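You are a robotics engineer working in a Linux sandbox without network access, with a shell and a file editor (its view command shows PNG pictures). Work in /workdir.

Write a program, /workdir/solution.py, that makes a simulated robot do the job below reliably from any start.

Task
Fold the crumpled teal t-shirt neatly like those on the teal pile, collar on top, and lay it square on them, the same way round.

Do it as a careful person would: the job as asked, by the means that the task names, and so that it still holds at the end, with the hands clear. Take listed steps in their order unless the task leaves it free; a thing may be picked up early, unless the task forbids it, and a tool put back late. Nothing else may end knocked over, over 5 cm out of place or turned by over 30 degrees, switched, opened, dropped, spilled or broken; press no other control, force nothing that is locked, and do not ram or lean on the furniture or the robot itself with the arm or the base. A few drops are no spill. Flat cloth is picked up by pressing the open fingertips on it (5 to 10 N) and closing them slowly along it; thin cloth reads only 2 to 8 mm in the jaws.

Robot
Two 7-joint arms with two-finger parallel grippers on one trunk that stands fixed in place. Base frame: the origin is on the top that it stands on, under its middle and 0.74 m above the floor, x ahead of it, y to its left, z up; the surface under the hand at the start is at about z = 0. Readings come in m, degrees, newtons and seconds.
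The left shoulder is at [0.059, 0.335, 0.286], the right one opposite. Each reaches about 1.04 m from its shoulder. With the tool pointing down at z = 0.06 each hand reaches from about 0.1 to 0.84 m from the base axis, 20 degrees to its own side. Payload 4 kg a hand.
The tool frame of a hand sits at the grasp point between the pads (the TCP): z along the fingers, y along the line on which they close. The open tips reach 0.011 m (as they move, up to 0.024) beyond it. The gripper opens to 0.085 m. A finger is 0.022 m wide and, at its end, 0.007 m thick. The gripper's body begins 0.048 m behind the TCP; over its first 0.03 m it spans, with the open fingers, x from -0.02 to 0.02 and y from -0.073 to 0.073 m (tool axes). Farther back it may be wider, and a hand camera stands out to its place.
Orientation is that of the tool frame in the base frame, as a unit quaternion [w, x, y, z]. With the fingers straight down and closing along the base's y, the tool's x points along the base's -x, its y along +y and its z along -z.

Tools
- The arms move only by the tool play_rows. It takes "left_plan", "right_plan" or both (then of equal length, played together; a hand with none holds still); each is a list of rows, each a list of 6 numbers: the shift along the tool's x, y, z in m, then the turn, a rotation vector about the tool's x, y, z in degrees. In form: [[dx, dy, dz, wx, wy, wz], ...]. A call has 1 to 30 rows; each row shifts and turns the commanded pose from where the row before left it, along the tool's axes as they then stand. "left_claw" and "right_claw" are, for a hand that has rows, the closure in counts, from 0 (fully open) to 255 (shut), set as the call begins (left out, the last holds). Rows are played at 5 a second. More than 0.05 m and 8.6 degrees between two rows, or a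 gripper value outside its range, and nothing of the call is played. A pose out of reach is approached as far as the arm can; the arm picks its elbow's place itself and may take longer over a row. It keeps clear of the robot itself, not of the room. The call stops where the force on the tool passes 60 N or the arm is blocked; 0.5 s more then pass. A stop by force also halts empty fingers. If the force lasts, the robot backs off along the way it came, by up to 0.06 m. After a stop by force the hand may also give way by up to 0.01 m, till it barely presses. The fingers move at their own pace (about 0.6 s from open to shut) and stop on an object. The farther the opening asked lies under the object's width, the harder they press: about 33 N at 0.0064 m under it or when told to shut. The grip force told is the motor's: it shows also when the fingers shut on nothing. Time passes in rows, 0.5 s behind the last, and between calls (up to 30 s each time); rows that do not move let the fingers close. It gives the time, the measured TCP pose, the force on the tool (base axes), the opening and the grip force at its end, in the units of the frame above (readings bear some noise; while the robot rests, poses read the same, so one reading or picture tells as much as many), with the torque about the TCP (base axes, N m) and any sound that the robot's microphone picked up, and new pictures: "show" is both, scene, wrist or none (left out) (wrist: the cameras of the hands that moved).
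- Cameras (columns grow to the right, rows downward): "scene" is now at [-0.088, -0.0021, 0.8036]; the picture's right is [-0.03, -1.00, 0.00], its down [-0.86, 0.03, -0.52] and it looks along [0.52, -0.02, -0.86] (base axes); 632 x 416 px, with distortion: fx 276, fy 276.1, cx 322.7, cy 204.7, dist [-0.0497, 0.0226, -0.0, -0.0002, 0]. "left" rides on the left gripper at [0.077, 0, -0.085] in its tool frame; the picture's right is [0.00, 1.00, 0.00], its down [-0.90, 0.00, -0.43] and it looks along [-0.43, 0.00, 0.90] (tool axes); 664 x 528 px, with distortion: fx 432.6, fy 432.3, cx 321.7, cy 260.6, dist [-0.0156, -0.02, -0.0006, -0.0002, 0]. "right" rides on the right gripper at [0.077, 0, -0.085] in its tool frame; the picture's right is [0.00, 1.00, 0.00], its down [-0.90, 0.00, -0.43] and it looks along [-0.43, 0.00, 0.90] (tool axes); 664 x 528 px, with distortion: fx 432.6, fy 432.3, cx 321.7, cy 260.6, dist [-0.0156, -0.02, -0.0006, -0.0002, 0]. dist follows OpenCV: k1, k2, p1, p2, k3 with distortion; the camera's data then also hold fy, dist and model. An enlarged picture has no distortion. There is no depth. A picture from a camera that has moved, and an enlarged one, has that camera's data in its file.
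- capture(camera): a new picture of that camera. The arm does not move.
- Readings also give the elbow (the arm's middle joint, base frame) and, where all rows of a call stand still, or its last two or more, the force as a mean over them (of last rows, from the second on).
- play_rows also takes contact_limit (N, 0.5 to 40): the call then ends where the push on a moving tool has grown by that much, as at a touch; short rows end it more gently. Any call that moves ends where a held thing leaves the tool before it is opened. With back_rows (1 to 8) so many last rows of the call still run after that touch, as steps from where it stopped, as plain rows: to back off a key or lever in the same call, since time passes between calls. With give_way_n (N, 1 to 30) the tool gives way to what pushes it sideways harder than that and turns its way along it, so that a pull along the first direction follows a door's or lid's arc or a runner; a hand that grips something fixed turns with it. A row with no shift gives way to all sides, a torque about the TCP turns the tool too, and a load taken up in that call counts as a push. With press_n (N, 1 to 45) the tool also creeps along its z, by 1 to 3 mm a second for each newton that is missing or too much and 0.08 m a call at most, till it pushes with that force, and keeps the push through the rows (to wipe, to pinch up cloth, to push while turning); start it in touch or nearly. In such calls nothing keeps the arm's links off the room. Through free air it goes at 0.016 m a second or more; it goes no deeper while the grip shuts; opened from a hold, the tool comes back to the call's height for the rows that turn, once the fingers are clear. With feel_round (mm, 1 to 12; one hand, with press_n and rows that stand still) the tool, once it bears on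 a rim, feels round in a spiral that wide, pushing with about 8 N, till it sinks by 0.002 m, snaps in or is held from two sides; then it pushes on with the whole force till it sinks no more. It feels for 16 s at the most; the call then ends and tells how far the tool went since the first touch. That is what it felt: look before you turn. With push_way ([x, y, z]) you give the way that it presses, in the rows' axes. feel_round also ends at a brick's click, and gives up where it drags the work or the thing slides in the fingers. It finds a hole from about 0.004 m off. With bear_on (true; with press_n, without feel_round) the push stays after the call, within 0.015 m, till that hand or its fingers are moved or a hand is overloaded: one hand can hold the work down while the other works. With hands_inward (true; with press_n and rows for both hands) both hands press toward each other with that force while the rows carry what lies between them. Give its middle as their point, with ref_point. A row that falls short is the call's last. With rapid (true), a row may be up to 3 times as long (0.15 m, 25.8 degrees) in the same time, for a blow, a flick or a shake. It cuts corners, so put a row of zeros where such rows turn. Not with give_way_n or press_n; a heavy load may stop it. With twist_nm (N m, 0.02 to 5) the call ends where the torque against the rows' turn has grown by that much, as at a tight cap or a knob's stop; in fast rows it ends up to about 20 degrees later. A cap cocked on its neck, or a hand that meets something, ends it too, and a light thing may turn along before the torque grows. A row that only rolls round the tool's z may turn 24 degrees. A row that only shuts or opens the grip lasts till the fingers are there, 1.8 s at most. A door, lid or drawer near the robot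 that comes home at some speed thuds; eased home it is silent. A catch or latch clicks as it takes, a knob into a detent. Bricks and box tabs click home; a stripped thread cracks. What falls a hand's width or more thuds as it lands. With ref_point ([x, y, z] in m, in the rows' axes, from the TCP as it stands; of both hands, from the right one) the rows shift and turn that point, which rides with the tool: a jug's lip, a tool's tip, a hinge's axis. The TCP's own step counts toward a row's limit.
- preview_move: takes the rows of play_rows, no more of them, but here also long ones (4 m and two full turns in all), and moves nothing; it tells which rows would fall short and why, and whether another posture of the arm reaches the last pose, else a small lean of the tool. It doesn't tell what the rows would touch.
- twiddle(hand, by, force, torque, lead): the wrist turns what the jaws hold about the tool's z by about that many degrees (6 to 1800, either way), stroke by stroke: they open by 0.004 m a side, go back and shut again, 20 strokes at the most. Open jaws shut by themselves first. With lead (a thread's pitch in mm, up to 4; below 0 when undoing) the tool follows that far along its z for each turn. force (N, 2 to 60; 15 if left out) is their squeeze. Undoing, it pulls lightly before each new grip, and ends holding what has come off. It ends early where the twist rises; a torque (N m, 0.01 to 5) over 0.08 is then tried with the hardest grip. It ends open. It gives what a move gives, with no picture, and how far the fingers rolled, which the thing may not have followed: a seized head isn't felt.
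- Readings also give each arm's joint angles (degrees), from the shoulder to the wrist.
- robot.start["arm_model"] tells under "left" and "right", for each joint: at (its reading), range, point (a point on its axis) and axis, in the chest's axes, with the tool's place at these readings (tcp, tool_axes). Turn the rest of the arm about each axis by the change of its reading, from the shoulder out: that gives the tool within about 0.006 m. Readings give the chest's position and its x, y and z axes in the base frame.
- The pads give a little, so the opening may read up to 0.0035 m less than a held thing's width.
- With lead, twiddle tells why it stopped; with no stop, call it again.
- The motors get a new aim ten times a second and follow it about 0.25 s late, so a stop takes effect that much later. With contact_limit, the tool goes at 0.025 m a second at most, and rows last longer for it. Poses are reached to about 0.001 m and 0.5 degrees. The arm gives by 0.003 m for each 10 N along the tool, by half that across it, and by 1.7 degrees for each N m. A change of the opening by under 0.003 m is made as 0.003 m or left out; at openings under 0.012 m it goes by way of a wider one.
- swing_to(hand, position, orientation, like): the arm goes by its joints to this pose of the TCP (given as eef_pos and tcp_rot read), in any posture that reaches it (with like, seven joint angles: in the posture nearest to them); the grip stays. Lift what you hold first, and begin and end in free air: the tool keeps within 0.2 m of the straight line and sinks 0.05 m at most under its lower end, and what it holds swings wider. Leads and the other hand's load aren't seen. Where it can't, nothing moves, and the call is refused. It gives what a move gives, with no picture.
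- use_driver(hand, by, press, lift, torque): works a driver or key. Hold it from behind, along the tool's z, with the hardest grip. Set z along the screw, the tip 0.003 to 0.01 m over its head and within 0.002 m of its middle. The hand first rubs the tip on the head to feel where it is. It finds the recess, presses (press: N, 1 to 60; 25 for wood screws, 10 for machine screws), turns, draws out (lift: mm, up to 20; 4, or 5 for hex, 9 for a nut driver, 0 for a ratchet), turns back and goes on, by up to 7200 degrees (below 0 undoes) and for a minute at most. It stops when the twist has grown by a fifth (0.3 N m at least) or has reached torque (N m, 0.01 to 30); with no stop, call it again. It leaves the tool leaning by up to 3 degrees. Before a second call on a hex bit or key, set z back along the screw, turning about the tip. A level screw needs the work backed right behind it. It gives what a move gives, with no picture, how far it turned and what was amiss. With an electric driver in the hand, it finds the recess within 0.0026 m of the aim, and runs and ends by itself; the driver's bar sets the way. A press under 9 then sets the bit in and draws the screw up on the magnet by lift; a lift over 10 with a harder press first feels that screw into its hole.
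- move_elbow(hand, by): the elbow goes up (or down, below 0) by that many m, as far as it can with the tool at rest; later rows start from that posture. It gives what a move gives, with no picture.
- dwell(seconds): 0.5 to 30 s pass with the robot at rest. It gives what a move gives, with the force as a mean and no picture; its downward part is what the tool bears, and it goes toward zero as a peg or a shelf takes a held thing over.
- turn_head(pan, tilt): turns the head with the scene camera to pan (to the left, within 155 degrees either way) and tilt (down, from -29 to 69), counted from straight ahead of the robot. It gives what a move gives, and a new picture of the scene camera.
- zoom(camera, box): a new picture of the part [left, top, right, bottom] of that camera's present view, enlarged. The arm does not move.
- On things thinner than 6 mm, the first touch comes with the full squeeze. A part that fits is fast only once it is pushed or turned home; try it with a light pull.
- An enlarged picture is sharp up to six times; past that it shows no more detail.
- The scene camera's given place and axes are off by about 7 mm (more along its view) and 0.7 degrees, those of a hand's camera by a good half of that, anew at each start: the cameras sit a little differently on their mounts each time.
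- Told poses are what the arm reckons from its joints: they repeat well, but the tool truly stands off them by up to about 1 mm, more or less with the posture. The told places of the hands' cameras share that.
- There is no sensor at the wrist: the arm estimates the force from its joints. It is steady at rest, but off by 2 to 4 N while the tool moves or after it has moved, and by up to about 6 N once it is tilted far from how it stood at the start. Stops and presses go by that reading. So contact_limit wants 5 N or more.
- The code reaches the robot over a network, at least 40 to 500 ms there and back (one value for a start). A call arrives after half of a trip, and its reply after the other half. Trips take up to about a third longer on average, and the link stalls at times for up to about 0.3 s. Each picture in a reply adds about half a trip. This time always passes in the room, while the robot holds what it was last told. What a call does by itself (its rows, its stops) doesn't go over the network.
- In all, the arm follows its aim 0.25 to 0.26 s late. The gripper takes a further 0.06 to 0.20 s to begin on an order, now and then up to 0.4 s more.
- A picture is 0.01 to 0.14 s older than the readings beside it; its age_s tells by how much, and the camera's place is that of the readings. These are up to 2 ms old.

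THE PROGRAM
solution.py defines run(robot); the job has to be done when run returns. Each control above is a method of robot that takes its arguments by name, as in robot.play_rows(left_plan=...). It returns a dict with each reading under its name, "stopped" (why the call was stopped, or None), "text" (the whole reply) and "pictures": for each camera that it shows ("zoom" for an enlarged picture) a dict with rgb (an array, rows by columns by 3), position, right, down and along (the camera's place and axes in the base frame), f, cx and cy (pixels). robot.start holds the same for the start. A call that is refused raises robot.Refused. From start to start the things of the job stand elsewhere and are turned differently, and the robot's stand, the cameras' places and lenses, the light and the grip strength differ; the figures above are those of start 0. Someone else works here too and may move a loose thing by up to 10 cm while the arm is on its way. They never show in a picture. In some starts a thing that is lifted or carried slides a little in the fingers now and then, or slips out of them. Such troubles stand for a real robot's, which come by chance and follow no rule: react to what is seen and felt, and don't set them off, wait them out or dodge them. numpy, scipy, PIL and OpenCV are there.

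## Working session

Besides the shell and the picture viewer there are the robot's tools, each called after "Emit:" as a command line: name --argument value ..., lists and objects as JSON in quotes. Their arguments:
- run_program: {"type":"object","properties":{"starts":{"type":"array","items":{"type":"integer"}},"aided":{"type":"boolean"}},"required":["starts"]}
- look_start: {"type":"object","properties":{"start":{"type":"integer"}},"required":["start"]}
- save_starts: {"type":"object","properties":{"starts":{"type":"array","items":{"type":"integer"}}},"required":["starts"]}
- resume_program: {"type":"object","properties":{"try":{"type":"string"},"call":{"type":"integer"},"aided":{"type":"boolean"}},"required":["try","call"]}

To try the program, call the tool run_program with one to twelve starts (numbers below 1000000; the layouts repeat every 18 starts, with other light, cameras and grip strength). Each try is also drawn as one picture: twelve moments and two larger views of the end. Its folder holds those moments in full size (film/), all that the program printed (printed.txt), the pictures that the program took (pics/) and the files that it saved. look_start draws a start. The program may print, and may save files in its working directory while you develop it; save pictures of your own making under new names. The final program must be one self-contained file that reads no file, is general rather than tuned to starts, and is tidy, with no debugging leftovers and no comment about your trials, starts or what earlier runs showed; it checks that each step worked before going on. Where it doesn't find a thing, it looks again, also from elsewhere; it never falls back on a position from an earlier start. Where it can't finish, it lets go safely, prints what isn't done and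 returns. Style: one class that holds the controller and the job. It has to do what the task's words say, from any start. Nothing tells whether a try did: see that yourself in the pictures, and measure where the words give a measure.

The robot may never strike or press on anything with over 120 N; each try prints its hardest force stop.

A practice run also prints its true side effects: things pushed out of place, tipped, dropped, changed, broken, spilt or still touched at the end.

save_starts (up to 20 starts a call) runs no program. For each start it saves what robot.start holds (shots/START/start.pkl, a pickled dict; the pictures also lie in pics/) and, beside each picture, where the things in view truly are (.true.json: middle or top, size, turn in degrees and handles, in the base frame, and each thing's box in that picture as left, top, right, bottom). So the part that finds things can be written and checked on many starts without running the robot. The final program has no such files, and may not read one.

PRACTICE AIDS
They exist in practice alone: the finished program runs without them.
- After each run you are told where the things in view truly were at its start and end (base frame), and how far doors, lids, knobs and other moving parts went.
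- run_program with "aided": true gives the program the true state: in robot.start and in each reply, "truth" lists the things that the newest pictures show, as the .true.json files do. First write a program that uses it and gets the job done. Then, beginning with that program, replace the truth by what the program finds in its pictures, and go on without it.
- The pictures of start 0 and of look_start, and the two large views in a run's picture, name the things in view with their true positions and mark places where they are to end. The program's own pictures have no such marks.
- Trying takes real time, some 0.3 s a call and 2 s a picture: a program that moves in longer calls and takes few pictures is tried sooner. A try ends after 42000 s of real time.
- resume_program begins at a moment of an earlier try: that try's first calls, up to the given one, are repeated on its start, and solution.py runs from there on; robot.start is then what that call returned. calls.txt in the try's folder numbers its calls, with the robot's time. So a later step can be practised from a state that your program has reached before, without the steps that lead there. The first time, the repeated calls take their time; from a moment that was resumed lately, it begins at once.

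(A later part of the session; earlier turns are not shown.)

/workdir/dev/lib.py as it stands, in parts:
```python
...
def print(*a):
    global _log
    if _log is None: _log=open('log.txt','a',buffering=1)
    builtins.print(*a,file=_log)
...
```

```bash
cd /workdir/dev; cat mk.sh devwrap.py e6.py mock.py mock2.py
```

```text
#!/bin/bash
cd /workdir; cat src/p0_head.py src/p1_vision.py src/p2_shape.py src/p3_arm.py src/p4_class.py > solution.py; for f in "$@"; do cat dev/$f >> solution.py; done; python3 -m py_compile solution.py; date


import time, os, re, builtins, pickle, traceback
np.set_printoptions(precision=3, suppress=True, linewidth=200)
_log=open('log.txt','a',buffering=1)
def log(*a): builtins.print(*a,file=_log)
def start_no(): return int(re.findall(r'start(\d+)',os.getcwd())[-1])
class Spy:
    def __init__(s,robot): s.r=robot; s.start=robot.start; s.Refused=robot.Refused; s.n=0; s.t0=time.time(); s.truth=None; s.piles=None; s.t=0
    def __getattr__(s,name):
        def call(**k):
            r=getattr(s.r,name)(**k); s.n+=1; s.t=r.get('t',s.t)
            if name=='play_rows':
                hs=[h for h in HANDS if h+'_plan' in k]
                log(f"{s.n} t={r['t']} w={time.time()-s.t0:.0f} n={len(k[hs[0]+'_plan'])} {str(r['stopped'] or '')[:60]}",*[f"{h[0]}: {read_pose(r,h,0)[:3]} {read_pose(r,h,0)[3:].round()} F{np.array(r[h+'_wrist_force']).round()} o={r[h+'_opening']}" for h in hs])
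                for ln in r['text'].split('\n'):
                    if 'reach' in ln or 'sound' in ln or 'heard' in ln: log('     !',ln[:200])
            else: log(s.n,name,k)
            T=r.get('truth') or []
            for t in T:
                if 'own_corners' in t: s.truth=t
            s.piles=[t for t in T if 'folded' in t['name'] and 'own_corners' not in t] or s.piles
            return r
        return call
def traced(cls):
    for name in 'survey draw_out take_far_tip spread_by_sleeves spread_by_hem front_faces_robot fold_side fold_hem put_on_pile let_go has_moved measure_pile find_shirt'.split():
        def wrap(f,name=name):
            def g(self,*a,**k):
                if name not in('has_moved','find_shirt','front_faces_robot','measure_pile'): log('==',name)
                r=f(self,*a,**k)
                if name=='find_shirt':
                    t=self.robot.truth or {}
                    log(f'   LOOK {self.robot.n} area={r.area:.3f} print={r.printed:.4f}',{k:np.array(t[k])[...,:2].tolist() if k!='lies_open' and k!='top_z' else t[k] for k in('own_corners','neck','lies_open','top_z') if k in t})
                elif name=='measure_pile' and r: log('   pile',{k:np.round(v,3).tolist() for k,v in vars(self.pile).items() if k!='corners'},[(p['centre'],p.get('yaw')) for p in self.robot.piles or []])
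                elif name=='survey': pickle.dump(self.mounts,open('mounts.pkl','wb')); log('   hub',self.hub,*[f'\n   {k}: '+' '.join(f'{p.origin.round(2)}{p.angle}:{p.cost:.1f}' for p in sorted(v,key=lambda p:p.cost)[:7]) for k,v in self.places.items()])
                elif isinstance(r,(bool,np.bool_)) and (r or name!='has_moved'): log('  ',name,r)
                return r
            return g
        setattr(cls,name,wrap(getattr(cls,name)))
traced(ShirtFolder)
def run(robot):
    s=ShirtFolder(Spy(robot)); k=(start_no()//18)%12
    s.V=dict(hem=[(0,0.032,0.014,0),(45,0.035,0.014,35),(90,0.035,0.016,35),(0,0.032,0.014,35)][k%4],
           side=[(90,0.036,0,0.7),(90,0.036,30,0.7),(0,0.036,20,0.7)][k%3],sleeve=[(0.035,0.03),(0.02,0.01)][k//6],
           up=[(0,0.04,0),(0,0.04,30),(90,0.032,20),(0,0.034,30)][(k//3)%4],
           carry=[(0,0.06,0.012,45),(0,0.045,0.008,20),(90,0.06,0.02,45),(0,0.075,0.02,55)][(k+k//4)%4])
    log(s.V); s.survey(); hems=0; story=[]
    for n in range(7):
        try:
            sh=s.find_shirt()
            H=[e for e in square_ends(sh.edge,(0.27,0.35),0.09,0.025) if e.flaw<1.7]; C=[e for e in square_ends(sh.edge,(0.08,0.12),0.035,0.01) if e.flaw<1.6]
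            log('   hems',[(round(e.width,3),round(e.flaw,2)) for e in H],'cuffs',[(round(e.width,3),round(e.flaw,2)) for e in C])
            if H:
                f=squared_up(sh,bearing(H[0].inward)); log('   flat?',f.length,f.width)
                if f.length>0.375 and sh.printed<0.0002 and sh.area>0.115: break
            if H and sh.area>0.08: story.append('hem'); s.spread_by_hem(sh,H[0])
            elif C and sh.area>0.06: story.append('cuff'); s.spread_by_sleeves(sh,C[0])
            else: story.append('draw'); s.draw_out(sh)
        except RuntimeError as e: log('TROUBLE',e); story.append(str(e)[:40]); s.let_go()
        if s.robot.t>190: print(story,'gave up'); return
    else: print(story,'gave up'); return
    try:
        half=f.width/2; s.fold_side(f,1)
        f=squared_up(s.find_shirt(),f.angle); log('   half',f.length,f.width); d=half-f.width/2
        f.origin=spot([0,d],f.origin,f.angle); f.edge=f.edge-[0,d]; s.fold_side(f,-1)
        f=squared_up(s.find_shirt(0.008),f.angle); log('   strip',f.length,f.width); s.fold_hem(f)
        f=squared_up(s.find_shirt(0.015),f.angle); log('   packet',f.length,f.width); s.put_on_pile(f)
        s.look_down(s.pile.centre); s.park(); s.zoom_round(s.pile.centre,0.2); log('   END',s.robot.truth,s.robot.piles); story.append('put')
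    except RuntimeError as e: log('TROUBLE',e); story.append(str(e)[:40]); s.let_go()
    print(story)
import numpy as np, pickle, glob, sys, os
from scipy.spatial.transform import Rotation as Rot
from cam import load
class Mock:
    Refused=type('Refused',(Exception,),{})
    def __init__(s,ns,start,script):
        s.ns=ns; s.start=pickle.load(open(f'/workdir/shots/{start}/start.pkl','rb')); s.script=script; s.t=0; s.st=dict(s.start); s.truth=None
        s.P={};s.az={}
        for h in ('left','right'):
            R=Rot.from_quat(np.roll(s.start[h+'_tcp_rot'],-1)).as_matrix(); s.P[h]=(np.array(s.start[h+'_eef_pos']),R)
            fa=ns['bearing'](np.array(s.start[h+'_eef_pos'])-s.start[h+'_elbow'])
            s.az[h]=ns['read_pose'](s.start,h,fa-ns['SIDE'][h]*s.start[h+'_joint angles'][6])[3]
        s.calls=0
    def reply(s,pics=(),stopped=None):
        r=dict(s.st); r.update(t=round(s.t,1),stopped=stopped,text='',pictures={c:s.script.picture(s,c) for c in pics})
        for h,(p,R) in s.P.items():
            r[h+'_eef_pos']=p.tolist(); r[h+'_tcp_rot']=np.roll(Rot.from_matrix(R).as_quat(),1).tolist()
        if s.truth: r['truth']=s.truth
        return r
    def poses(s):
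        out={}
        for h,(p,R) in s.P.items():
            out[h]=s.ns['read_pose']({h+'_eef_pos':p,h+'_tcp_rot':np.roll(Rot.from_matrix(R).as_quat(),1)},h,s.az[h]); s.az[h]=out[h][3]
        return out
    def play_rows(s,left_plan=None,right_plan=None,left_claw=None,right_claw=None,show=None,contact_limit=None,**k):
        s.calls+=1
        pl={h:p for h,p in (('left',left_plan),('right',right_plan)) if p is not None}
        n=len(next(iter(pl.values()))); assert 1<=n<=30 and all(len(p)==n for p in pl.values())
        for h,c in (('left',left_claw),('right',right_claw)):
            if c is not None: assert h in pl and 0<=c<=255 and isinstance(c,int); s.st[h+'_opening']=max(0.0036,0.0855*(1-c/255))
        worst={};stopped=None
        for i in range(n):
            for h in pl:
                r=np.array(pl[h][i]); assert np.isfinite(r).all() and np.linalg.norm(r[:3])<=0.05 and np.linalg.norm(r[3:])<=8.6,(r,)
                p,R=s.P[h]; s.P[h]=(p+R@r[:3],R@Rot.from_rotvec(r[3:],degrees=True).as_matrix())
            Q=s.poses(); B={h:s.ns['posture'](h,Q[h]) for h in Q}
            for key,v in [(h,B[h][1]) for h in pl]+[('gap',s.ns['gap'](B['left'][0],B['right'][0]))]:
                if v<worst.get(key,(0.0,))[0]: worst[key]=(round(float(v),3),Q['left'].round(2).tolist(),Q['right'].round(2).tolist())
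            s.t+=0.2
            if contact_limit and i==n//2: stopped='stopped by contact'; break
        s.t+=0.7
        if worst: print('   WARN call',s.calls,worst)
        return s.reply({'wrist':list(pl),'scene':['scene'],'both':['scene',*pl]}.get(show,()),stopped)
    def turn_head(s,pan,tilt): s.t+=1; return s.reply(['scene'])
    def zoom(s,camera,box): return s.reply(['zoom'])
    def capture(s,camera): return s.reply([camera])
import numpy as np, pickle, cv2, sys, os, time
from scipy.spatial.transform import Rotation as Rot
from mock import Mock
PILES={0:(.332,.443,91),1:(.332,.343,91),2:(.232,.543,91),3:(.282,.293,91),4:(.168,-.643,-89),5:(.332,.243,91),6:(.282,.543,91),7:(.282,.393,91),8:(.282,.393,91),9:(.332,.343,91),10:(.282,.393,91),11:(.332,.443,91),12:(.282,.443,91),13:(.548,.361,46),14:(.282,.393,91),15:(.332,.143,91),16:(.282,.393,91),17:(.168,-.543,-89)}
HEAPS=[(.361,.02),(.345,-.022),(.241,.077),(.266,-.137),(.225,-.24),(.341,-.166),(.295,.105),(.246,.003),(.29,-.053),(.305,-.02),(.236,.018),(.383,.029),(.22,.022),(.182,.077),(.296,-.034),(.306,-.278),(.305,-.042),(.154,-.154)]
def hd(a): return np.array([np.cos(np.radians(a)),np.sin(np.radians(a))])
def fr(P,o,a): P=np.array(P,float); return o+P[...,:1]*hd(a)+P[...,1:]*hd(a+90)
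def mir(P): return np.vstack([P,(np.array(P)*[1,-1])[::-1]])
SH=dict(heap=[(-.085,.105),(-.09,-.03),(-.03,-.085),(0,-.125),(.05,-.085),(.105,-.05),(.09,.02),(.07,.08),(-.02,.09)],
 line=[(-.01,.02),(.40,.13),(.47,.07),(.42,-.01),(.46,-.06),(.42,-.11),(-.01,-.02)],
 diag=[(-.03,.24),(.115,.06),(.145,.095),(.24,.06),(.215,-.04),(.16,-.145),(.01,-.22),(-.06,-.21)],
 sleeves=mir([(-.05,.0),(0,.24),(.04,.155),(.28,.155)]),
 flat=mir([(-.014,0.),(-.014,.155),(.236,.155),(.22,.195),(.30,.25),(.38,.137),(.42,.052),(.405,.025),(.40,0)]))
PK=mir([(0,0),(0,.094),(.205,.094),(.228,.052),(.213,.025),(.21,0)])
class World(Mock):
    def __init__(s,ns,start,seed=0):
        Mock.__init__(s,ns,start,None); s.script=s; s.rng=np.random.default_rng(seed*100+start)
        px,py,yaw=PILES[start]; s.ta=yaw-91; s.tc=fr([-.135,-.29],np.array([px,py]),s.ta)
        s.pa=yaw+90; s.po=np.array([px,py])-.114*hd(s.pa)
        s.state='heap'; s.polys=[fr(SH['heap'],np.array(HEAPS[start]),s.rng.uniform(-60,60))]; s.marks=[]
        n=cv2.GaussianBlur(s.rng.normal(size=(1000,1000)).astype(np.float32),(0,0),2); s.tex=1+0.06*n/n.std()
        s.err={c:np.r_[s.rng.normal(size=3)*.004,s.rng.normal(size=3)*.006] for c in('scene','left','right')}
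        s.pan=0; s.held={}; s.trace=[]; s.face=None; s.events=[]; s.onpile=None
    def cam(s,c):
        if c=='scene':
            d=dict(s.start['pictures']['scene']); Rz=Rot.from_euler('z',s.pan,degrees=True).as_matrix()
            d.update(position=np.array([-.0916,0,.8]),right=Rz@[0,-1,0],down=Rz@[-.882,0,-.4713],along=Rz@[.4713,0,-.882]); shp=(416,632)
        else:
            d=dict(s.start['pictures'][c]); p,R=s.P[c]
            d.update(position=p+R@[.077,0,-.085],right=R@[0,1,0],down=R@[-.9022,0,-.4314],along=R@[-.4314,0,.9022]); shp=(528,664)
        d['dist']=np.zeros(5); d['fy']=d['f']; return d,shp
    def picture(s,m,c):
        name='scene' if c=='zoom' else c; d,shp=s.cam(name)
        if c=='zoom':
            l,t,r,b=s.box; assert r>l and b>t; k=min(632/(r-l),415/(b-t)); d.update(f=d['f']*k,fy=d['f']*k,cx=316-((l+r)/2-d['cx'])*k,cy=207-((t+b)/2-d['cy'])*k)
        T=s.ns['remounted'](d,s.err[name]); v,u=np.mgrid[:shp[0],:shp[1]]
        ray=((u-d['cx'])/d['f'])[...,None]*T['right']+((v-d['cy'])/d['f'])[...,None]*T['down']+T['along']
        P=(T['position']-ray*T['position'][2]/np.minimum(ray[...,2:],-1e-3))[...,:2]-s.tc
        a,b=P@hd(s.ta),P@hd(s.ta+90); on=(abs(a)<.375)&(abs(b)<.75)
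        t=cv2.remap(s.tex,(500+a/.0016).astype(np.float32),(500+b/.0016).astype(np.float32),cv2.INTER_LINEAR)
        im=np.where(on[...,None],t[...,None]*[200,168,118],[140,85,62]).clip(1,255).astype(np.uint8)
        def poly(P,z,col):
            P=np.asarray(P); q=s.ns['project'](T,P if P.shape[1]==3 else np.c_[P,np.full(len(P),z)])
            if q.min()>-5000: cv2.fillPoly(im,[np.rint(q*8).astype(np.int32)],col,cv2.LINE_AA,3)
        ring=0.015*np.array([hd(a) for a in range(0,360,30)])
        def cherries(o,a,z):
            for b in(.017,-.017): poly(fr([.06,b],o,a)+ring,z,(215,75,65))
        poly(fr(PK,s.po,s.pa),.01,(50,110,110)); poly(fr(PK,s.po,s.pa),.034,(60,125,125)); cherries(s.po,s.pa,.042)
        for P in s.polys: poly(P,{'packet':.015,'strip':.008}.get(s.state,.004),(60,125,125))
        if s.onpile: poly(fr(PK,*s.onpile),.055,(60,125,125)); cherries(*s.onpile,.065)
        if s.state=='hang' and s.face:
            Q=s.poses(); m=(Q['left'][:3]+Q['right'][:3])/2
            poly(m+[0,0,-.26]+np.c_[0*ring[:,0],ring*[2,1]],0,(215,75,65))
        poly([(-.1,.03),(.06,.03),(.06,-.03),(-.1,-.03)],.115,(30,30,32))
        d['rgb']=im; return d
    def zoom(s,camera,box): s.box=box; return s.reply(['zoom'])
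    def turn_head(s,pan,tilt): s.pan=pan; return Mock.turn_head(s,pan,tilt)
    def poses(s):
        Q=Mock.poses(s)
        if getattr(s,'held',None): s.trace.append(Q)
        return Q
    def play_rows(s,**k):
        Q=s.poses(); gone=[]
        for h in('left','right'):
            c=k.get(h+'_claw')
            if c==255 and h not in s.held:
                s.held[h]=Q[h].copy()
                d=max(cv2.pointPolygonTest((P*1000).astype(np.float32),tuple(Q[h][:2]*1000),True) for P in s.polys) if s.polys else 0
                if d<3 or d>30: print('   pinch depth',h,round(d),s.state)
            elif c is not None and c<255 and h in s.held: gone.append(h)
        if gone: s.release(gone,Q)
        r=Mock.play_rows(s,**k); Q=s.poses()
        if s.held and min(Q[h][2] for h in s.held)>.3 and s.state not in('hang','packet'):
            s.before=s.state; s.state='hang'; s.polys=[]; s.face=s.rng.random()<.5
        if len(s.held)==1 and not gone and s.state!='line' and s.state!='packet':
            h,=s.held
            if Q[h][2]<.04 and max(q[h][2] for q in s.trace)>.35:
                s.state='line'; s.polys=[fr(SH['line'],Q[h][:2],s.drag([h])+s.rng.normal()*4)]; s.events.append(('line',h,Q[h].round(2).tolist(),round(s.drag([h]))))
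        return r
    def drag(s,hs):
        M=np.array([np.mean([q[h][:3] for h in hs],0) for q in s.trace]); k=np.flatnonzero(M[:,2]>.2)[-1]; v=M[k]-M[-1]
        return np.degrees(np.arctan2(v[1],v[0]))
    def release(s,hs,Q):
        was=dict(s.held)
        for h in hs: del s.held[h]
        if s.state=='hang':
            o=np.mean([Q[h][:2] for h in hs],0); a=s.drag(hs)
            s.state={'line':'diag','diag':'sleeves'}.get(s.before,'flat'); P=np.array(SH[s.state])*[1,s.rng.choice([1,-1])]
            s.polys=[fr(P,o+s.rng.normal(size=2)*.006,a+s.rng.normal()*2)]; s.events.append((s.state,o.round(2).tolist(),round(a)))
            if s.state=='flat':
                left=np.sign((Q['left'][:2]-Q['right'][:2])@hd(a+90)); assert (left>0)==s.face,'face up'
        elif s.state=='packet':
            h,=hs; s.polys=[]; a=s.fa+180+Q[h][3]-was[h][3]; s.onpile=(Q[h][:2]-.012*hd(a),a); s.state='done'
            s.events.append(('put',h,(s.onpile[0]-s.po).round(3).tolist(),round((a-s.pa+180)%360-180),Q[h].round(2).tolist()))
        elif s.state!='line':
            A=np.mean([was[h][:2] for h in hs],0); B=np.mean([Q[h][:2] for h in hs],0); m=(A+B)/2; n=(A-B)/np.linalg.norm(A-B); out=[]
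            for P in s.polys:
                for sg in(-1,1):
                    d=sg*(P-m)@n; R=[]
                    for i in range(len(P)):
                        j=(i+1)%len(P)
                        if d[i]>=0: R.append(P[i])
                        if d[i]*d[j]<0: R.append(P[i]+(P[j]-P[i])*d[i]/(d[i]-d[j]))
                    if len(R)>2: R=np.array(R); out.append(R if sg<0 else R-2*((R-m)@n)[:,None]*n)
            s.polys=out; s.state={'flat':'half','half':'strip','strip':'packet'}[s.state]; s.fa=np.degrees(np.arctan2(-n[1],-n[0]))
            s.events.append((s.state,*[(h[0],was[h][3:].round().tolist(),Q[h][3:].round().tolist()) for h in hs]))
        if not s.held: s.trace=[]
if __name__=='__main__':
    for st in map(int,sys.argv[2:]):
        d=f'/tmp/m_start{st+18*int(sys.argv[1])}'; os.makedirs(d,exist_ok=True); os.chdir(d); open('log.txt','w')
        ns={}; exec(compile(open('/workdir/solution.py').read(),'/workdir/solution.py','exec'),ns); m=World(ns,st,int(sys.argv[1])); t=time.time(); print('== layout',st)
        ns['run'](m); print('  end',m.state,f't={m.t:.0f} calls={m.calls} cpu={time.time()-t:.0f}',*m.events,sep=' ')
```

```bash
cd /workdir/dev; sed -i "s/\[(h,B\[h\]\[1\]) for h in pl\]/[(h,B[h][1].min()) for h in pl]/" mock.py; ./mk.sh devwrap.py e6.py; time python3 mock2.py 0 0 2>&1 | tail -30; cat /tmp/m_start0/log.txt | cut -c1-220 | grep -v '^[0-9]* t=' | head -80
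```

```text
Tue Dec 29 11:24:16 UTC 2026
== layout 0
['draw', 'cuff', 'hem', 'put']
  end done t=170 calls=69 cpu=17 ('line', 'right', [0.47, -0.27, 0.03, -36.42, -0.0, 0.0], 120) ('diag', [0.45, 0.04], -165) ('sleeves', [0.46, -0.03], 165) ('flat', [0.53, 0.0], -180) ('half', ('l', [-2.0, -4.0, 0.0], [-2.0, 0.0, 0.0]), ('r', [-2.0, -0.0, 0.0], [-2.0, -0.0, 0.0])) ('strip', ('l', [-2.0, 1.0, -0.0], [-2.0, 0.0, 0.0]), ('r', [-2.0, -3.0, 0.0], [-2.0, -0.0, 0.0])) ('packet', ('l', [88.0, 0.0, 0.0], [86.0, 0.0, 0.0]), ('r', [-92.0, 0.0, -0.0], [-86.0, -3.0, -0.0])) ('put', 'left', [0.001, -0.0], 0, [0.44, 0.44, 0.06, -89.0, -44.99, -0.78])
{'hem': (0, 0.032, 0.014, 0), 'side': (90, 0.036, 0, 0.7), 'sleeve': (0.035, 0.03), 'up': (0, 0.04, 0), 'carry': (0, 0.06, 0.012, 45)}
== survey
1 turn_head {'pan': 0, 'tilt': 62}
3 capture {'camera': 'left'}
4 capture {'camera': 'right'}
6 capture {'camera': 'left'}
7 capture {'camera': 'right'}
9 capture {'camera': 'left'}
10 capture {'camera': 'right'}
12 zoom {'camera': 'scene', 'box': [173, 142, 359, 313]}
13 zoom {'camera': 'scene', 'box': [285, 142, 471, 313]}
14 capture {'camera': 'scene'}
16 capture {'camera': 'left'}
18 capture {'camera': 'left'}
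   pile {'centre': [0.333, 0.443], 'length': 0.228, 'width': 0.189, 'angle': 180.997, 'top': 0.041, 'mark': [0.387, 0.444], 'origin': [0.447, 0.445]} []
   hub [0.325 0.002] 
   line: [ 0.08 -0.15]30:0.0 [ 0.25 -0.29]75:0.0 [0.32 0.29]-90:0.0 [0.08 0.15]-30:0.0 [0.25 0.28]-75:0.0 [ 0.32 -0.3 ]90:0.0 [0.4  0.28]-105:0.0 
   spread: [ 0.46 -0.04]165:0.0 [0.45 0.04]-165:0.0 [ 0.19 -0.07]30:0.0 [0.19 0.06]-30:0.0 [0.15 0.04]-15:0.0 [0.48 0.  ]-180:0.0 [ 0.15 -0.05]15:0.1 
   flat: [0.52 0.  ]-180:0.5 [0.14 0.  ]0:0.8 [0.5  0.11]-165:1.3 [ 0.5  -0.11]165:1.4 [ 0.15 -0.05]15:2.2 [ 0.41 -0.2 ]120:2.5 [ 0.22 -0.2 ]75:2.5
20 zoom {'camera': 'scene', 'box': [220, 131, 422, 315]}
   LOOK 20 area=0.031 print=0.0000 {}
   hems [] cuffs []
== draw_out
22 zoom {'camera': 'scene', 'box': [217, 123, 415, 301]}
== take_far_tip
26 zoom {'camera': 'scene', 'box': [248, 123, 446, 300]}
   LOOK 26 area=0.067 print=0.0000 {}
28 zoom {'camera': 'scene', 'box': [238, 133, 441, 320]}
37 zoom {'camera': 'scene', 'box': [220, 136, 425, 325]}
   LOOK 37 area=0.080 print=0.0000 {}
   hems [] cuffs [(np.float64(0.101), np.float64(0.93))]
== spread_by_sleeves
39 zoom {'camera': 'scene', 'box': [207, 119, 402, 292]}
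48 zoom {'camera': 'scene', 'box': [219, 133, 422, 320]}
   LOOK 48 area=0.104 print=0.0000 {}
   hems [(np.float64(0.307), np.float64(0.14))] cuffs []
   flat? 0.33088380395862926 0.310372845881858
== spread_by_hem
50 zoom {'camera': 'scene', 'box': [227, 128, 427, 310]}
54 zoom {'camera': 'scene', 'box': [273, 147, 369, 193]}
   front_faces_robot False
59 zoom {'camera': 'scene', 'box': [220, 132, 423, 318]}
   LOOK 59 area=0.146 print=0.0000 {}
   hems [(np.float64(0.307), np.float64(0.21))] cuffs [(np.float64(0.095), np.float64(0.78)), (np.float64(0.095), np.float64(0.82))]
   flat? 0.43351629918933243 0.3102785913925742
== fold_side
61 zoom {'camera': 'scene', 'box': [222, 132, 424, 317]}
68 zoom {'camera': 'scene', 'box': [222, 132, 424, 317]}
   LOOK 68 area=0.114 print=0.0000 {}
   half 0.43361784972399636 0.25014028673512456
== fold_side
70 zoom {'camera': 'scene', 'box': [210, 131, 412, 316]}
77 zoom {'camera': 'scene', 'box': [210, 131, 412, 316]}
   LOOK 77 area=0.081 print=0.0000 {}
   strip 0.43360541951635556 0.19001566482877136
== fold_hem
79 zoom {'camera': 'scene', 'box': [222, 130, 424, 315]}
86 zoom {'camera': 'scene', 'box': [222, 130, 424, 315]}
   LOOK 86 area=0.042 print=0.0000 {}
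   packet 0.22877405368493114 0.19067613472766554
== put_on_pile
88 zoom {'camera': 'scene', 'box': [215, 152, 428, 358]}
98 capture {'camera': 'left'}
100 zoom {'camera': 'scene', 'box': [126, 156, 248, 265]}
   END None None
real	0m18.233s
user	0m18.205s
sys	0m0.498s
```

```bash
cd /workdir/dev; (python3 mock2.py 1 1 2 3 4 5 6 7 8 9 > /tmp/a.txt 2>&1 &  python3 mock2.py 2 10 11 12 13 14 15 16 17 > /tmp/b.txt 2>&1; wait); cut -c1-330 /tmp/a.txt /tmp/b.txt
```

```text
== layout 1
['draw', 'cuff', 'hem', 'put']
  end done t=169 calls=69 cpu=19 ('line', 'left', [0.51, 0.25, 0.03, -0.77, -0.0, -0.0], -120) ('diag', [0.46, -0.04], 165) ('sleeves', [0.48, 0.0], 180) ('flat', [0.53, -0.05], 180) ('half', ('l', [-2.0, -7.0, 0.0], [-2.0, -1.0, -28.0]), ('r', [-2.0, -1.0, 0.0], [-2.0, -1.0, -30.0])) ('strip', ('l', [-2.0, -4.0, 0.0], [-2.0, 1.
== layout 2
   WARN call 24 {'right': (-0.019, [0.33, 0.01, 0.15, -116.79, -0.0, -0.0], [-0.0, 0.03, 0.15, 81.87, -26.5, -0.66])}
['draw', 'cuff', 'hem', 'put']
  end done t=182 calls=69 cpu=16 ('line', 'right', [0.4, -0.27, 0.03, -94.4, 0.0, -0.0], 105) ('diag', [0.11, -0.06], 30) ('sleeves', [0.11, -0.06], 30) ('flat', [0.44, 0.0], -180) ('half', ('l', [0.0, -9.0, -0.0], [0.0, -12.0, -18.0]), ('r', [0.0, -0.0, -0.0], [0.0, 0.0, -30.0])) ('strip', ('l', [0.0, -0.0, 0.0], [0.0, -0.0, 30
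== layout 3
   WARN call 1 {'right': (-0.021, [0.46, -0.02, 0.34, -175.89, 0.0, -0.11], [0.39, -0.37, 0.3, 172.89, 0.0, 0.0])}
['draw', 'cuff', 'hem', 'put']
  end done t=173 calls=70 cpu=18 ('line', 'right', [0.46, -0.29, 0.03, -76.09, -0.0, 0.0], 120) ('diag', [0.42, -0.02], -180) ('sleeves', [0.42, -0.02], -180) ('flat', [0.49, -0.08], -180) ('half', ('l', [-2.0, -12.0, 0.0], [-2.0, -1.0, -27.0]), ('r', [-2.0, 3.0, -0.0], [-2.0, -1.0, -30.0])) ('strip', ('l', [-2.0, -4.0, 0.0], [-
== layout 4
['draw', 'cuff', 'hem', 'put']
  end done t=177 calls=70 cpu=16 ('line', 'left', [0.49, 0.26, 0.03, -11.77, -0.0, 0.0], -120) ('diag', [0.46, -0.04], 165) ('sleeves', [0.46, -0.04], 165) ('flat', [0.52, 0.0], -180) ('half', ('l', [-2.0, 0.0, -0.0], [-2.0, -1.0, -30.0]), ('r', [-2.0, -9.0, 0.0], [-2.0, -1.0, -30.0])) ('strip', ('l', [-2.0, 1.0, -0.0], [-2.0, 1
== layout 5
['draw', 'cuff', 'hem', 'put']
  end done t=174 calls=69 cpu=15 ('line', 'left', [0.51, 0.25, 0.03, -33.31, 0.0, 0.0], -120) ('diag', [0.49, -0.07], -180) ('sleeves', [0.49, -0.07], -180) ('flat', [0.51, -0.01], -165) ('half', ('l', [13.0, -0.0, 0.0], [13.0, 7.0, -29.0]), ('r', [13.0, -4.0, -1.0], [13.0, 7.0, -29.0])) ('strip', ('l', [13.0, -0.0, -0.0], [13.0
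== layout 6
   WARN call 35 {'left': (-0.02, [0.16, 0.11, 0.03, 23.4, 45.34, -1.24], [0.09, -0.16, 0.03, -32.2, 34.43, -12.92]), 'right': (-0.0, [0.17, 0.11, 0.04, 25.8, 39.13, -0.22], [0.1, -0.17, 0.04, -36.4, 29.75, -13.96])}
['draw', 'cuff', 'hem', 'put']
  end done t=174 calls=70 cpu=17 ('line', 'left', [0.4, 0.28, 0.03, 6.0, -0.0, -0.0], -105) ('diag', [0.41, 0.04], -165) ('sleeves', [0.41, 0.04], -165) ('flat', [0.11, -0.02], -15) ('half', ('l', [-15.0, -6.0, 2.0], [-15.0, 3.0, 33.0]), ('r', [-15.0, 0.0, -0.0], [-15.0, 8.0, 29.0])) ('strip', ('l', [-15.0, 0.0, 0.0], [-15.0, -1
== layout 7
['draw', 'cuff', 'hem', 'put']
  end done t=173 calls=70 cpu=17 ('line', 'right', [0.4, -0.27, 0.02, -36.2, -0.0, 0.0], 105) ('diag', [0.41, -0.04], 165) ('sleeves', [0.41, -0.04], 165) ('flat', [0.47, 0.0], -180) ('half', ('l', [-2.0, -4.0, 0.0], [-3.0, -10.0, -23.0]), ('r', [-2.0, 3.0, -0.0], [-2.0, -1.0, -30.0])) ('strip', ('l', [-2.0, 3.0, -0.0], [-2.0, 1
== layout 8
['draw', 'cuff', 'hem', 'put']
  end done t=172 calls=70 cpu=18 ('line', 'right', [0.4, -0.27, 0.03, -10.18, -0.0, 0.0], 105) ('diag', [0.41, -0.04], 165) ('sleeves', [0.41, -0.04], 165) ('flat', [0.49, 0.0], -180) ('half', ('l', [4.0, -0.0, 0.0], [4.0, 2.0, -30.0]), ('r', [4.0, -12.0, -1.0], [4.0, 2.0, -30.0])) ('strip', ('l', [4.0, -1.0, -0.0], [4.0, -2.0, 
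== layout 9
   WARN call 34 {'right': (-0.024, [0.16, 0.11, 0.03, 50.0, 18.45, 7.78], [0.16, -0.18, 0.03, -39.0, 40.75, -11.56])}
['draw', 'cuff', 'hem', 'put']
  end done t=172 calls=69 cpu=17 ('line', 'right', [0.47, -0.27, 0.03, -47.27, -0.0, 0.0], 120) ('diag', [0.48, 0.0], 180) ('sleeves', [0.48, 0.0], 180) ('flat', [0.14, -0.04], 0) ('half', ('l', [-3.0, -9.0, 0.0], [0.0, -0.0, 30.0]), ('r', [0.0, 0.0, -0.0], [0.0, -0.0, 30.0])) ('strip', ('l', [0.0, 0.0, -0.0], [0.0, 0.0, -26.0])
== layout 10
['draw', 'cuff', 'hem', 'put']
  end done t=179 calls=70 cpu=19 ('line', 'right', [0.33, -0.3, 0.03, -24.58, 0.0, 0.0], 90) ('diag', [0.41, -0.03], 165) ('sleeves', [0.41, -0.03], 165) ('flat', [0.49, 0.0], -180) ('half', ('l', [-92.0, -0.0, -2.0], [-92.0, -4.0, -14.0]), ('r', [88.0, -0.0, 0.0], [88.0, -1.0, -20.0])) ('strip', ('l', [-92.0, -0.0, 0.0], [-92.0
== layout 11
['draw', 'cuff', 'hem', 'put']
  end done t=176 calls=71 cpu=16 ('line', 'right', [0.48, -0.27, 0.03, -60.03, 0.0, 0.0], 120) ('diag', [0.46, 0.04], -165) ('sleeves', [0.45, -0.04], 165) ('flat', [0.29, 0.16], -90) ('half', ('l', [-0.0, 0.0, -0.0], [-0.0, 20.0, 9.0]), ('r', [-0.0, 0.0, -0.0], [-0.0, 8.0, -0.0])) ('strip', ('l', [-1.0, -21.0, 0.0], [-1.0, -20.
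== layout 12
['draw', 'cuff', 'hem', 'put']
  end done t=181 calls=72 cpu=18 ('line', 'right', [0.4, -0.27, 0.02, -42.12, -0.0, -0.0], 105) ('diag', [0.41, 0.04], -165) ('sleeves', [0.41, 0.04], -165) ('flat', [0.34, -0.14], 105) ('half', ('l', [-180.0, -15.0, 0.0], [-168.0, -20.0, -4.0]), ('r', [12.0, -12.0, -2.0], [12.0, -20.0, -4.0])) ('strip', ('l', [12.0, 0.0, -0.0],
== layout 13
   WARN call 1 {'left': (-0.009, [0.42, 0.34, 0.27, -172.52, 1.03, 0.38], [0.46, -0.06, 0.25, 174.52, 0.11, 0.11])}
   WARN call 46 {'gap': (-0.038, [0.33, 0.02, 0.17, 26.83, -13.58, -16.87], [0.29, 0.01, 0.17, 29.83, 11.09, 11.66])}
   WARN call 52 {'gap': (-0.011, [0.4, 0.1, 0.17, 32.82, -12.68, -10.56], [0.3, 0.09, 0.17, 29.82, 5.54, 17.79])}
['draw', 'cuff', 'hem', 'put']
  end done t=181 calls=70 cpu=15 ('line', 'left', [0.57, 0.14, 0.02, -33.3, -0.0, 0.0], -150) ('diag', [0.44, 0.04], 135) ('sleeves', [0.44, 0.04], 135) ('flat', [0.18, 0.23], -60) ('half', ('l', [33.0, -3.0, -2.0], [33.0, 2.0, 23.0]), ('r', [33.0, 0.0, 0.0], [33.0, 17.0, 11.0])) ('strip', ('l', [33.0, -13.0, -9.0], [33.0, -17.0
== layout 14
['draw', 'cuff', 'hem', 'put']
  end done t=175 calls=70 cpu=16 ('line', 'right', [0.32, -0.3, 0.03, -100.42, -0.0, -0.0], 90) ('diag', [0.15, -0.06], 30) ('sleeves', [0.41, -0.04], 165) ('flat', [0.34, -0.15], 105) ('half', ('l', [19.0, -23.0, -8.0], [16.0, -19.0, -6.0]), ('r', [16.0, -12.0, -3.0], [16.0, -19.0, -6.0])) ('strip', ('l', [16.0, 0.0, -0.0], [16
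== layout 15
['draw', 'draw', 'draw', 'draw', 'draw', 'the shirt has been moved', 'draw', 'the shirt has been moved'] gave up
  end line t=208 calls=80 cpu=21 ('line', 'left', [0.51, 0.18, 0.03, -4.19, 0.0, -0.0], -120) ('diag', [0.26, 0.25], -60) ('line', 'left', [0.51, 0.18, 0.03, 21.03, 0.0, -0.0], -120) ('diag', [0.26, 0.25], -60) ('line', 'left', [0.51, 0.18, 0.03, 80.31, 0.0, -0.0], -120) ('diag', [0.26, 0.25], -60) ('line', 'left', [0.51, 0.18, 
== layout 16
['draw', 'cuff', 'hem', 'put']
  end done t=180 calls=71 cpu=18 ('line', 'right', [0.33, -0.3, 0.03, -0.59, -0.0, -0.0], 90) ('diag', [0.41, -0.03], 165) ('sleeves', [0.41, -0.03], 165) ('flat', [0.49, 0.0], -180) ('half', ('l', [-92.0, -0.0, -4.0], [-92.0, -1.0, -14.0]), ('r', [-92.0, -0.0, -0.0], [-92.0, -1.0, -20.0])) ('strip', ('l', [-92.0, -0.0, 0.0], [-
== layout 17
['draw', 'cuff', 'hem', 'put']
  end done t=179 calls=71 cpu=17 ('line', 'left', [0.55, 0.21, 0.03, -10.35, 0.0, 0.0], -135) ('diag', [0.46, -0.03], 165) ('sleeves', [0.46, 0.04], -165) ('flat', [0.36, -0.26], 90) ('half', ('l', [-0.0, -0.0, -0.0], [-0.0, -20.0, 0.0]), ('r', [-0.0, -16.0, 0.0], [-0.0, -20.0, 0.0])) ('strip', ('l', [-0.0, -0.0, -0.0], [-0.0, 2
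```

```bash
cd /workdir/dev; grep -n -A1 -B4 "^" /tmp/m_start24/log.txt | sed -n '/spread_by_hem/,/fold_side/p' | cut -c1-230 | head -20; cat > /tmp/t.py <<'E'
ns={}; exec(open('/workdir/solution.py').read().split('import time, os')[0],ns)
import numpy as np
np.set_printoptions(precision=3,suppress=True)
print(ns['posture']('left',[0.16, 0.11, 0.03, 23.4, 45.34, -1.24])[1])
print(ns['posture']('right',[0.16, -0.18, 0.03, -39.0, 40.75, -11.56])[1])
print(ns['posture']('right',[-0.0, 0.03, 0.15, 81.87, -26.5, -0.66])[1])
E
python3 /tmp/t.py; grep -v "^[0-9]* t=" /tmp/m_start20/log.txt | sed -n 14,40p | cut -c1-200; grep "^4[0-9] t=" /tmp/m_start20/log.txt | cut -c1-200
```

```text
68:== spread_by_hem
69:50 t=78.7 w=13 n=14  l: [0.12  0.116 0.07 ] [62.  4.  8.] F[0. 0. 0.] o=0.03487058823529412 r: [ 0.186 -0.156  0.07 ] [-29. -21.  12.] F[0. 0. 0.] o=0.03487058823529412
70:51 zoom {'camera': 'scene', 'box': [200, 127, 435, 345]}
71:52 t=80.0 w=14 n=3  l: [ 0.12   0.116 -0.001] [62.  4.  8.] F[0. 0. 0.] o=0.03487058823529412 r: [ 0.186 -0.156  0.001] [-29. -21.  12.] F[0. 0. 0.] o=0.03487058823529412
72:53 t=80.9 w=14 n=1  l: [ 0.12   0.116 -0.001] [62.  4.  8.] F[0. 0. 0.] o=0.0036 r: [ 0.186 -0.156  0.001] [-29. -21.  12.] F[0. 0. 0.] o=0.0036
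73:54 t=84.6 w=14 n=15  l: [0.325 0.142 0.465] [48.  5. -5.] F[0. 0. 0.] o=0.0036 r: [ 0.325 -0.137  0.465] [-43.   5.   1.] F[0. 0. 0.] o=0.0036
74:55 zoom {'camera': 'scene', 'box': [266, 139, 376, 192]}
75:   front_faces_robot True
76:56 t=90.9 w=14 n=28  l: [0.149 0.115 0.012] [21. 52. -2.] F[0. 0. 0.] o=0.0036 r: [ 0.076 -0.16   0.012] [-28.  39. -12.] F[0. 0. 0.] o=0.0036
77:57 t=91.8 w=14 n=1  l: [0.149 0.115 0.012] [21. 52. -2.] F[0. 0. 0.] o=0.03487058823529412 r: [ 0.076 -0.16   0.012] [-28.  39. -12.] F[0. 0. 0.] o=0.03487058823529412
78:58 t=94.1 w=14 n=8  l: [0.13  0.12  0.116] [33. 24.  3.] F[0. 0. 0.] o=0.03487058823529412 r: [ 0.056 -0.155  0.116] [-58.   6.  -8.] F[0. 0. 0.] o=0.03487058823529412
79:59 t=97.6 w=14 n=14  l: [0.37 0.35 0.33] [33.  0. -0.] F[0. 0. 0.] o=0.03487058823529412 r: [ 0.37 -0.35  0.33] [-58.   0.  -0.] F[0. 0. 0.] o=0.03487058823529412
80:60 zoom {'camera': 'scene', 'box': [233, 123, 466, 337]}
81:   LOOK 60 area=0.146 print=0.0000 {}
82:   hems [(np.float64(0.307), np.float64(0.19))] cuffs [(np.float64(0.095), np.float64(0.88)), (np.float64(0.095), np.float64(0.9))]
83:   flat? 0.4329881109407464 0.3102532901216971
84:== fold_side
[ 0.467  0.01   0.146  0.048 -0.017  0.067  0.037  0.284]
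[ 0.481 -0.004  0.156  0.024 -0.027  0.071  0.049  0.284]
[ 0.314  0.163  0.117  0.329 -0.018  0.209  0.139  0.232]
18 capture {'camera': 'left'}
   pile {'centre': [0.233, 0.543], 'length': 0.228, 'width': 0.189, 'angle': 181.05, 'top': 0.041, 'mark': [0.287, 0.544], 'origin': [0.347, 0.545]} []
   hub [0.312 0.002] 
   line: [0.4  0.28]-105:0.0 [ 0.4  -0.27]105:0.0 [0.31 0.29]-90:0.0 [ 0.31 -0.3 ]90:0.0 [0.41 0.25]-120:0.0 [ 0.41 -0.25]120:0.0 [ 0.2  -0.24]75:0.1 
   spread: [0.11 0.05]-15:0.4 [ 0.12 -0.05]15:0.4 [ 0.11 -0.06]30:0.5 [0.1  0.06]-30:0.5 [ 0.15 -0.04]0:1.1 [ 0.39 -0.04]-180:1.2 [0.39 0.04]-165:1.5 
   flat: [0.44 0.  ]-180:8.1 [0.3  0.11]-105:9.2 [ 0.3  -0.12]105:10.0 [0.22 0.16]-90:10.3 [ 0.22 -0.16]90:10.5 [ 0.16 -0.2 ]75:11.2 [0.16 0.2 ]-75:11.4
20 zoom {'camera': 'scene', 'box': [220, 133, 423, 320]}
   LOOK 20 area=0.031 print=0.0000 {}
   hems [] cuffs []
== draw_out
22 zoom {'camera': 'scene', 'box': [192, 148, 404, 350]}
== take_far_tip
26 zoom {'camera': 'scene', 'box': [240, 127, 441, 308]}
   LOOK 26 area=0.067 print=0.0000 {}
28 zoom {'camera': 'scene', 'box': [225, 130, 427, 314]}
37 zoom {'camera': 'scene', 'box': [211, 147, 422, 348]}
   LOOK 37 area=0.076 print=0.0000 {}
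   hems [] cuffs [(np.float64(0.1), np.float64(0.86))]
== spread_by_sleeves
39 zoom {'camera': 'scene', 'box': [219, 164, 439, 385]}
48 zoom {'camera': 'scene', 'box': [211, 147, 422, 348]}
   LOOK 48 area=0.101 print=0.0000 {}
   hems [(np.float64(0.307), np.float64(0.17))] cuffs []
   flat? 0.33021039314728445 0.3104292633650121
== spread_by_hem
50 zoom {'camera': 'scene', 'box': [213, 152, 427, 360]}
54 zoom {'camera': 'scene', 'box': [273, 151, 369, 197]}
40 t=62.0 w=12 n=3  l: [ 0.311 -0.033 -0.003] [-130.    1.    1.] F[0. 0. 0.] o=0.037888235294117646 r: [-0.021  0.075 -0.   ] [ 60.  -8. -14.] F[0. 0. 0.] o=0.037888235294117646
41 t=62.9 w=12 n=1  l: [ 0.311 -0.033 -0.003] [-130.    1.    1.] F[0. 0. 0.] o=0.0036 r: [-0.021  0.075 -0.   ] [ 60.  -8. -14.] F[0. 0. 0.] o=0.0036
42 t=68.0 w=12 n=22  l: [0.313 0.177 0.36 ] [-22.  -0.   0.] F[0. 0. 0.] o=0.0036 r: [ 0.312 -0.172  0.36 ] [168.  -0.  -0.] F[0. 0. 0.] o=0.0036
43 t=69.7 w=12 n=8 stopped by contact l: [0.313 0.224 0.36 ] [-22.  -0.   0.] F[0. 0. 0.] o=0.0036 r: [ 0.312 -0.219  0.36 ] [168.  -0.  -0.] F[0. 0. 0.] o=0.0036
44 t=74.6 w=13 n=21  l: [0.005 0.127 0.012] [17. 14.  4.] F[0. 0. 0.] o=0.0036 r: [ 0.22  -0.247  0.012] [-162.   -8.  -15.] F[0. 0. 0.] o=0.0036
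45 t=75.5 w=13 n=1  l: [0.005 0.127 0.012] [17. 14.  4.] F[0. 0. 0.] o=0.03487058823529412 r: [ 0.22  -0.247  0.012] [-162.   -8.  -15.] F[0. 0. 0.] o=0.03487058823529412
46 t=77.2 w=13 n=5  l: [0.005 0.127 0.122] [ 8. -0.  0.] F[0. 0. 0.] o=0.03487058823529412 r: [ 0.22  -0.247  0.122] [-168.   -1.   -9.] F[0. 0. 0.] o=0.03487058823529412
47 t=80.7 w=13 n=14  l: [0.37 0.35 0.33] [ 8. -0.  0.] F[0. 0. 0.] o=0.03487058823529412 r: [ 0.37 -0.35  0.33] [100.  -0.   0.] F[0. 0. 0.] o=0.03487058823529412
49 t=84.2 w=13 n=14  l: [0.26  0.206 0.07 ] [-11.  -6.   1.] F[0. 0. 0.] o=0.03487058823529412 r: [ 0.417 -0.026  0.07 ] [79. -0. -0.] F[0. 0. 0.] o=0.03487058823529412
```

```bash
cd /workdir/dev; sed -n '/== fold_side/,$p' /tmp/m_start49/log.txt | cut -c1-210 | sed 's/F\[0. 0. 0.\]//g; s/o=\(0\.[0-9]\{3\}\)[0-9]*/o=\1/g' | head -48; grep -A3 " hub" /tmp/m_start49/log.txt /tmp/m_start51/log.txt| cut -c1-250
```

```text
== fold_side
61 t=104.3 w=13 n=14  l: [0.307 0.297 0.082] [33. -3. -2.]  o=0.035 r: [0.514 0.11  0.082] [33.  0.  0.]  o=0.035
62 zoom {'camera': 'scene', 'box': [179, 121, 427, 352]}
63 t=105.8 w=13 n=4  l: [ 0.307  0.297 -0.002] [33. -3. -2.]  o=0.035 r: [ 0.514  0.11  -0.003] [33.  0.  0.]  o=0.035
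64 t=106.7 w=13 n=1  l: [ 0.307  0.297 -0.002] [33. -3. -2.]  o=0.003 r: [ 0.514  0.11  -0.003] [33.  0.  0.]  o=0.003
65 t=110.4 w=13 n=15  l: [0.229 0.247 0.012] [33.  2. 23.]  o=0.003 r: [ 0.314 -0.019  0.012] [33. 17. 11.]  o=0.003
66 t=111.3 w=13 n=1  l: [0.229 0.247 0.012] [33.  2. 23.]  o=0.029 r: [ 0.314 -0.019  0.012] [33. 17. 11.]  o=0.029
67 t=112.8 w=13 n=4  l: [0.219 0.241 0.12 ] [33.  2. 12.]  o=0.029 r: [ 0.304 -0.025  0.12 ] [33.  7.  4.]  o=0.029
68 t=116.3 w=13 n=14  l: [0.37 0.35 0.33] [33. -0.  0.]  o=0.029 r: [ 0.37 -0.35  0.33] [33.  0.  0.]  o=0.029
69 zoom {'camera': 'scene', 'box': [179, 121, 427, 352]}
   LOOK 69 area=0.114 print=0.0000 {}
   half 0.43347061024791933 0.2505049792428897
== fold_side
70 t=121.4 w=13 n=22  l: [ 0.156 -0.121  0.082] [ 33. -13.  -9.]  o=0.035 r: [0.071 0.144 0.082] [33.  3.  2.]  o=0.035
71 zoom {'camera': 'scene', 'box': [184, 130, 437, 370]}
72 t=122.9 w=13 n=4  l: [ 0.156 -0.121 -0.   ] [ 33. -13.  -9.]  o=0.035 r: [ 0.071  0.144 -0.002] [33.  3.  2.]  o=0.035
73 t=123.8 w=13 n=1  l: [ 0.156 -0.121 -0.   ] [ 33. -13.  -9.]  o=0.003 r: [ 0.071  0.144 -0.002] [33.  3.  2.]  o=0.003
74 t=128.1 w=14 n=18  l: [0.355 0.007 0.012] [ 33. -17. -11.]  o=0.003 r: [0.148 0.194 0.012] [ 33. -22.  -3.]  o=0.003
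75 t=129.0 w=14 n=1  l: [0.355 0.007 0.012] [ 33. -17. -11.]  o=0.029 r: [0.148 0.194 0.012] [ 33. -22.  -3.]  o=0.029
76 t=131.1 w=14 n=7  l: [0.365 0.014 0.12 ] [33. -9. -6.]  o=0.029 r: [0.158 0.2   0.12 ] [ 32. -13.   6.]  o=0.029
77 t=135.6 w=14 n=19  l: [0.37 0.35 0.33] [33. -0.  0.]  o=0.029 r: [ 0.37 -0.35  0.33] [32.  0.  0.]  o=0.029
78 zoom {'camera': 'scene', 'box': [184, 130, 437, 370]}
   LOOK 78 area=0.082 print=0.0000 {}
   strip 0.4335653463123941 0.19070249455425964
== fold_hem
79 t=141.9 w=14 n=28  l: [0.245 0.259 0.086] [ 24. -14.  -6.]  o=0.039 r: [0.131 0.185 0.086] [-147.    0.    0.]  o=0.039
80 zoom {'camera': 'scene', 'box': [177, 122, 426, 354]}
81 t=143.4 w=14 n=4  l: [0.245 0.259 0.001] [ 24. -14.  -6.]  o=0.039 r: [ 0.131  0.185 -0.002] [-147.    0.    0.]  o=0.039
82 t=144.3 w=14 n=1  l: [0.245 0.259 0.001] [ 24. -14.  -6.]  o=0.003 r: [ 0.131  0.185 -0.002] [-147.    0.    0.]  o=0.003
83 t=149.2 w=14 n=21  l: [ 0.453 -0.065  0.016] [33. -0.  0.]  o=0.003 r: [ 0.338 -0.137  0.016] [-159.    8.   -4.]  o=0.003
84 t=150.1 w=14 n=1  l: [ 0.453 -0.065  0.016] [33. -0.  0.]  o=0.029 r: [ 0.338 -0.137  0.016] [-159.    8.   -4.]  o=0.029
85 t=151.6 w=14 n=4  l: [ 0.453 -0.065  0.126] [33. -0.  0.]  o=0.029 r: [ 0.338 -0.137  0.126] [-165.    1.   -3.]  o=0.029
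86 t=155.1 w=14 n=14  l: [0.37 0.35 0.33] [33. -0.  0.]  o=0.029 r: [ 0.37 -0.35  0.33] [100.   0.   0.]  o=0.029
87 zoom {'camera': 'scene', 'box': [177, 122, 426, 354]}
   LOOK 87 area=0.042 print=0.0000 {}
   packet 0.22902326097084472 0.1917290370434689
== put_on_pile
88 t=158.6 w=15 n=14  l: [0.302 0.045 0.07 ] [-57.  -0.   0.]  o=0.060
89 zoom {'camera': 'scene', 'box': [212, 109, 454, 327]}
90 t=159.9 w=15 n=3  l: [0.302 0.045 0.001] [-57.  -0.   0.]  o=0.060
91 t=160.8 w=15 n=1  l: [0.302 0.045 0.001] [-57.  -0.   0.]  o=0.003
92 t=163.5 w=15 n=10  l: [ 0.378 -0.073  0.3  ] [-57.  -0.   0.]  o=0.003
93 t=167.2 w=15 n=15  l: [0.434 0.471 0.3  ] [-44.  -0.   0.]  o=0.003
94 t=171.5 w=15 n=18  l: [0.617 0.295 0.057] [-44. -22.  21.]  o=0.003
95 t=172.4 w=15 n=1  l: [0.617 0.295 0.057] [-44. -22.  21.]  o=0.049
96 t=174.1 w=15 n=5  l: [0.634 0.278 0.157] [-44. -13.  12.]  o=0.049
97 t=176.4 w=15 n=8  l: [0.37 0.35 0.33] [-44.  -0.   0.]  o=0.049
98 t=178.5 w=15 n=7  l: [0.517 0.388 0.343] [-41.  13. -11.]  o=0.085
/tmp/m_start49/log.txt:   hub [0.288 0.04 ] 
/tmp/m_start49/log.txt-   line: [0.58 0.14]-150:0.0 [ 0.2  -0.24]60:0.0 [ 0.12 -0.17]45:0.0 [ 0.21 -0.24]75:0.0 [0.59 0.14]-165:0.1 [0.32 0.31]-105:0.1 [0.51 0.2 ]-135:0.1 
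/tmp/m_start49/log.txt-   spread: [0.24 0.23]-45:0.4 [0.44 0.04]135:0.5 [ 0.11 -0.05]30:0.5 [0.39 0.  ]120:0.6 [0.1  0.08]-30:0.6 [0.22 0.3 ]-60:0.8 [0.12 0.1 ]-15:1.0 
/tmp/m_start49/log.txt-   flat: [0.46 0.19]-150:4.7 [0.49 0.05]150:5.5 [0.43 0.28]-135:5.6 [0.48 0.13]-165:6.1 [0.18 0.23]-60:6.6 [0.15 0.21]-45:6.6 [0.45 0.01]135:7.2
--
/tmp/m_start51/log.txt:   hub [ 0.325 -0.21 ] 
/tmp/m_start51/log.txt-   line: [0.15 0.18]-60:0.1 [0.51 0.18]-120:0.1 [0.12 0.11]-45:0.1 [0.51 0.11]-135:0.1 [ 0.05 -0.14]0:0.2 [0.52 0.05]-150:0.2 [ 0.34 -0.47]90:0.4 
/tmp/m_start51/log.txt-   spread: [0.31 0.23]-75:0.1 [0.26 0.25]-60:0.3 [0.21 0.14]-15:0.5 [ 0.2  -0.29]30:0.6 [ 0.21 -0.31]45:0.6 [0.48 0.1 ]-180:0.6 [ 0.21 -0.22]15:0.6 
/tmp/m_start51/log.txt-   flat: [0.36 0.29]-105:1.9 [ 0.36 -0.11]105:2.3 [0.5  0.15]-165:2.6 [0.52 0.11]-180:3.3 [ 0.3  -0.11]90:3.4 [ 0.25 -0.11]75:3.8 [ 0.41 -0.07]120:4.0
```

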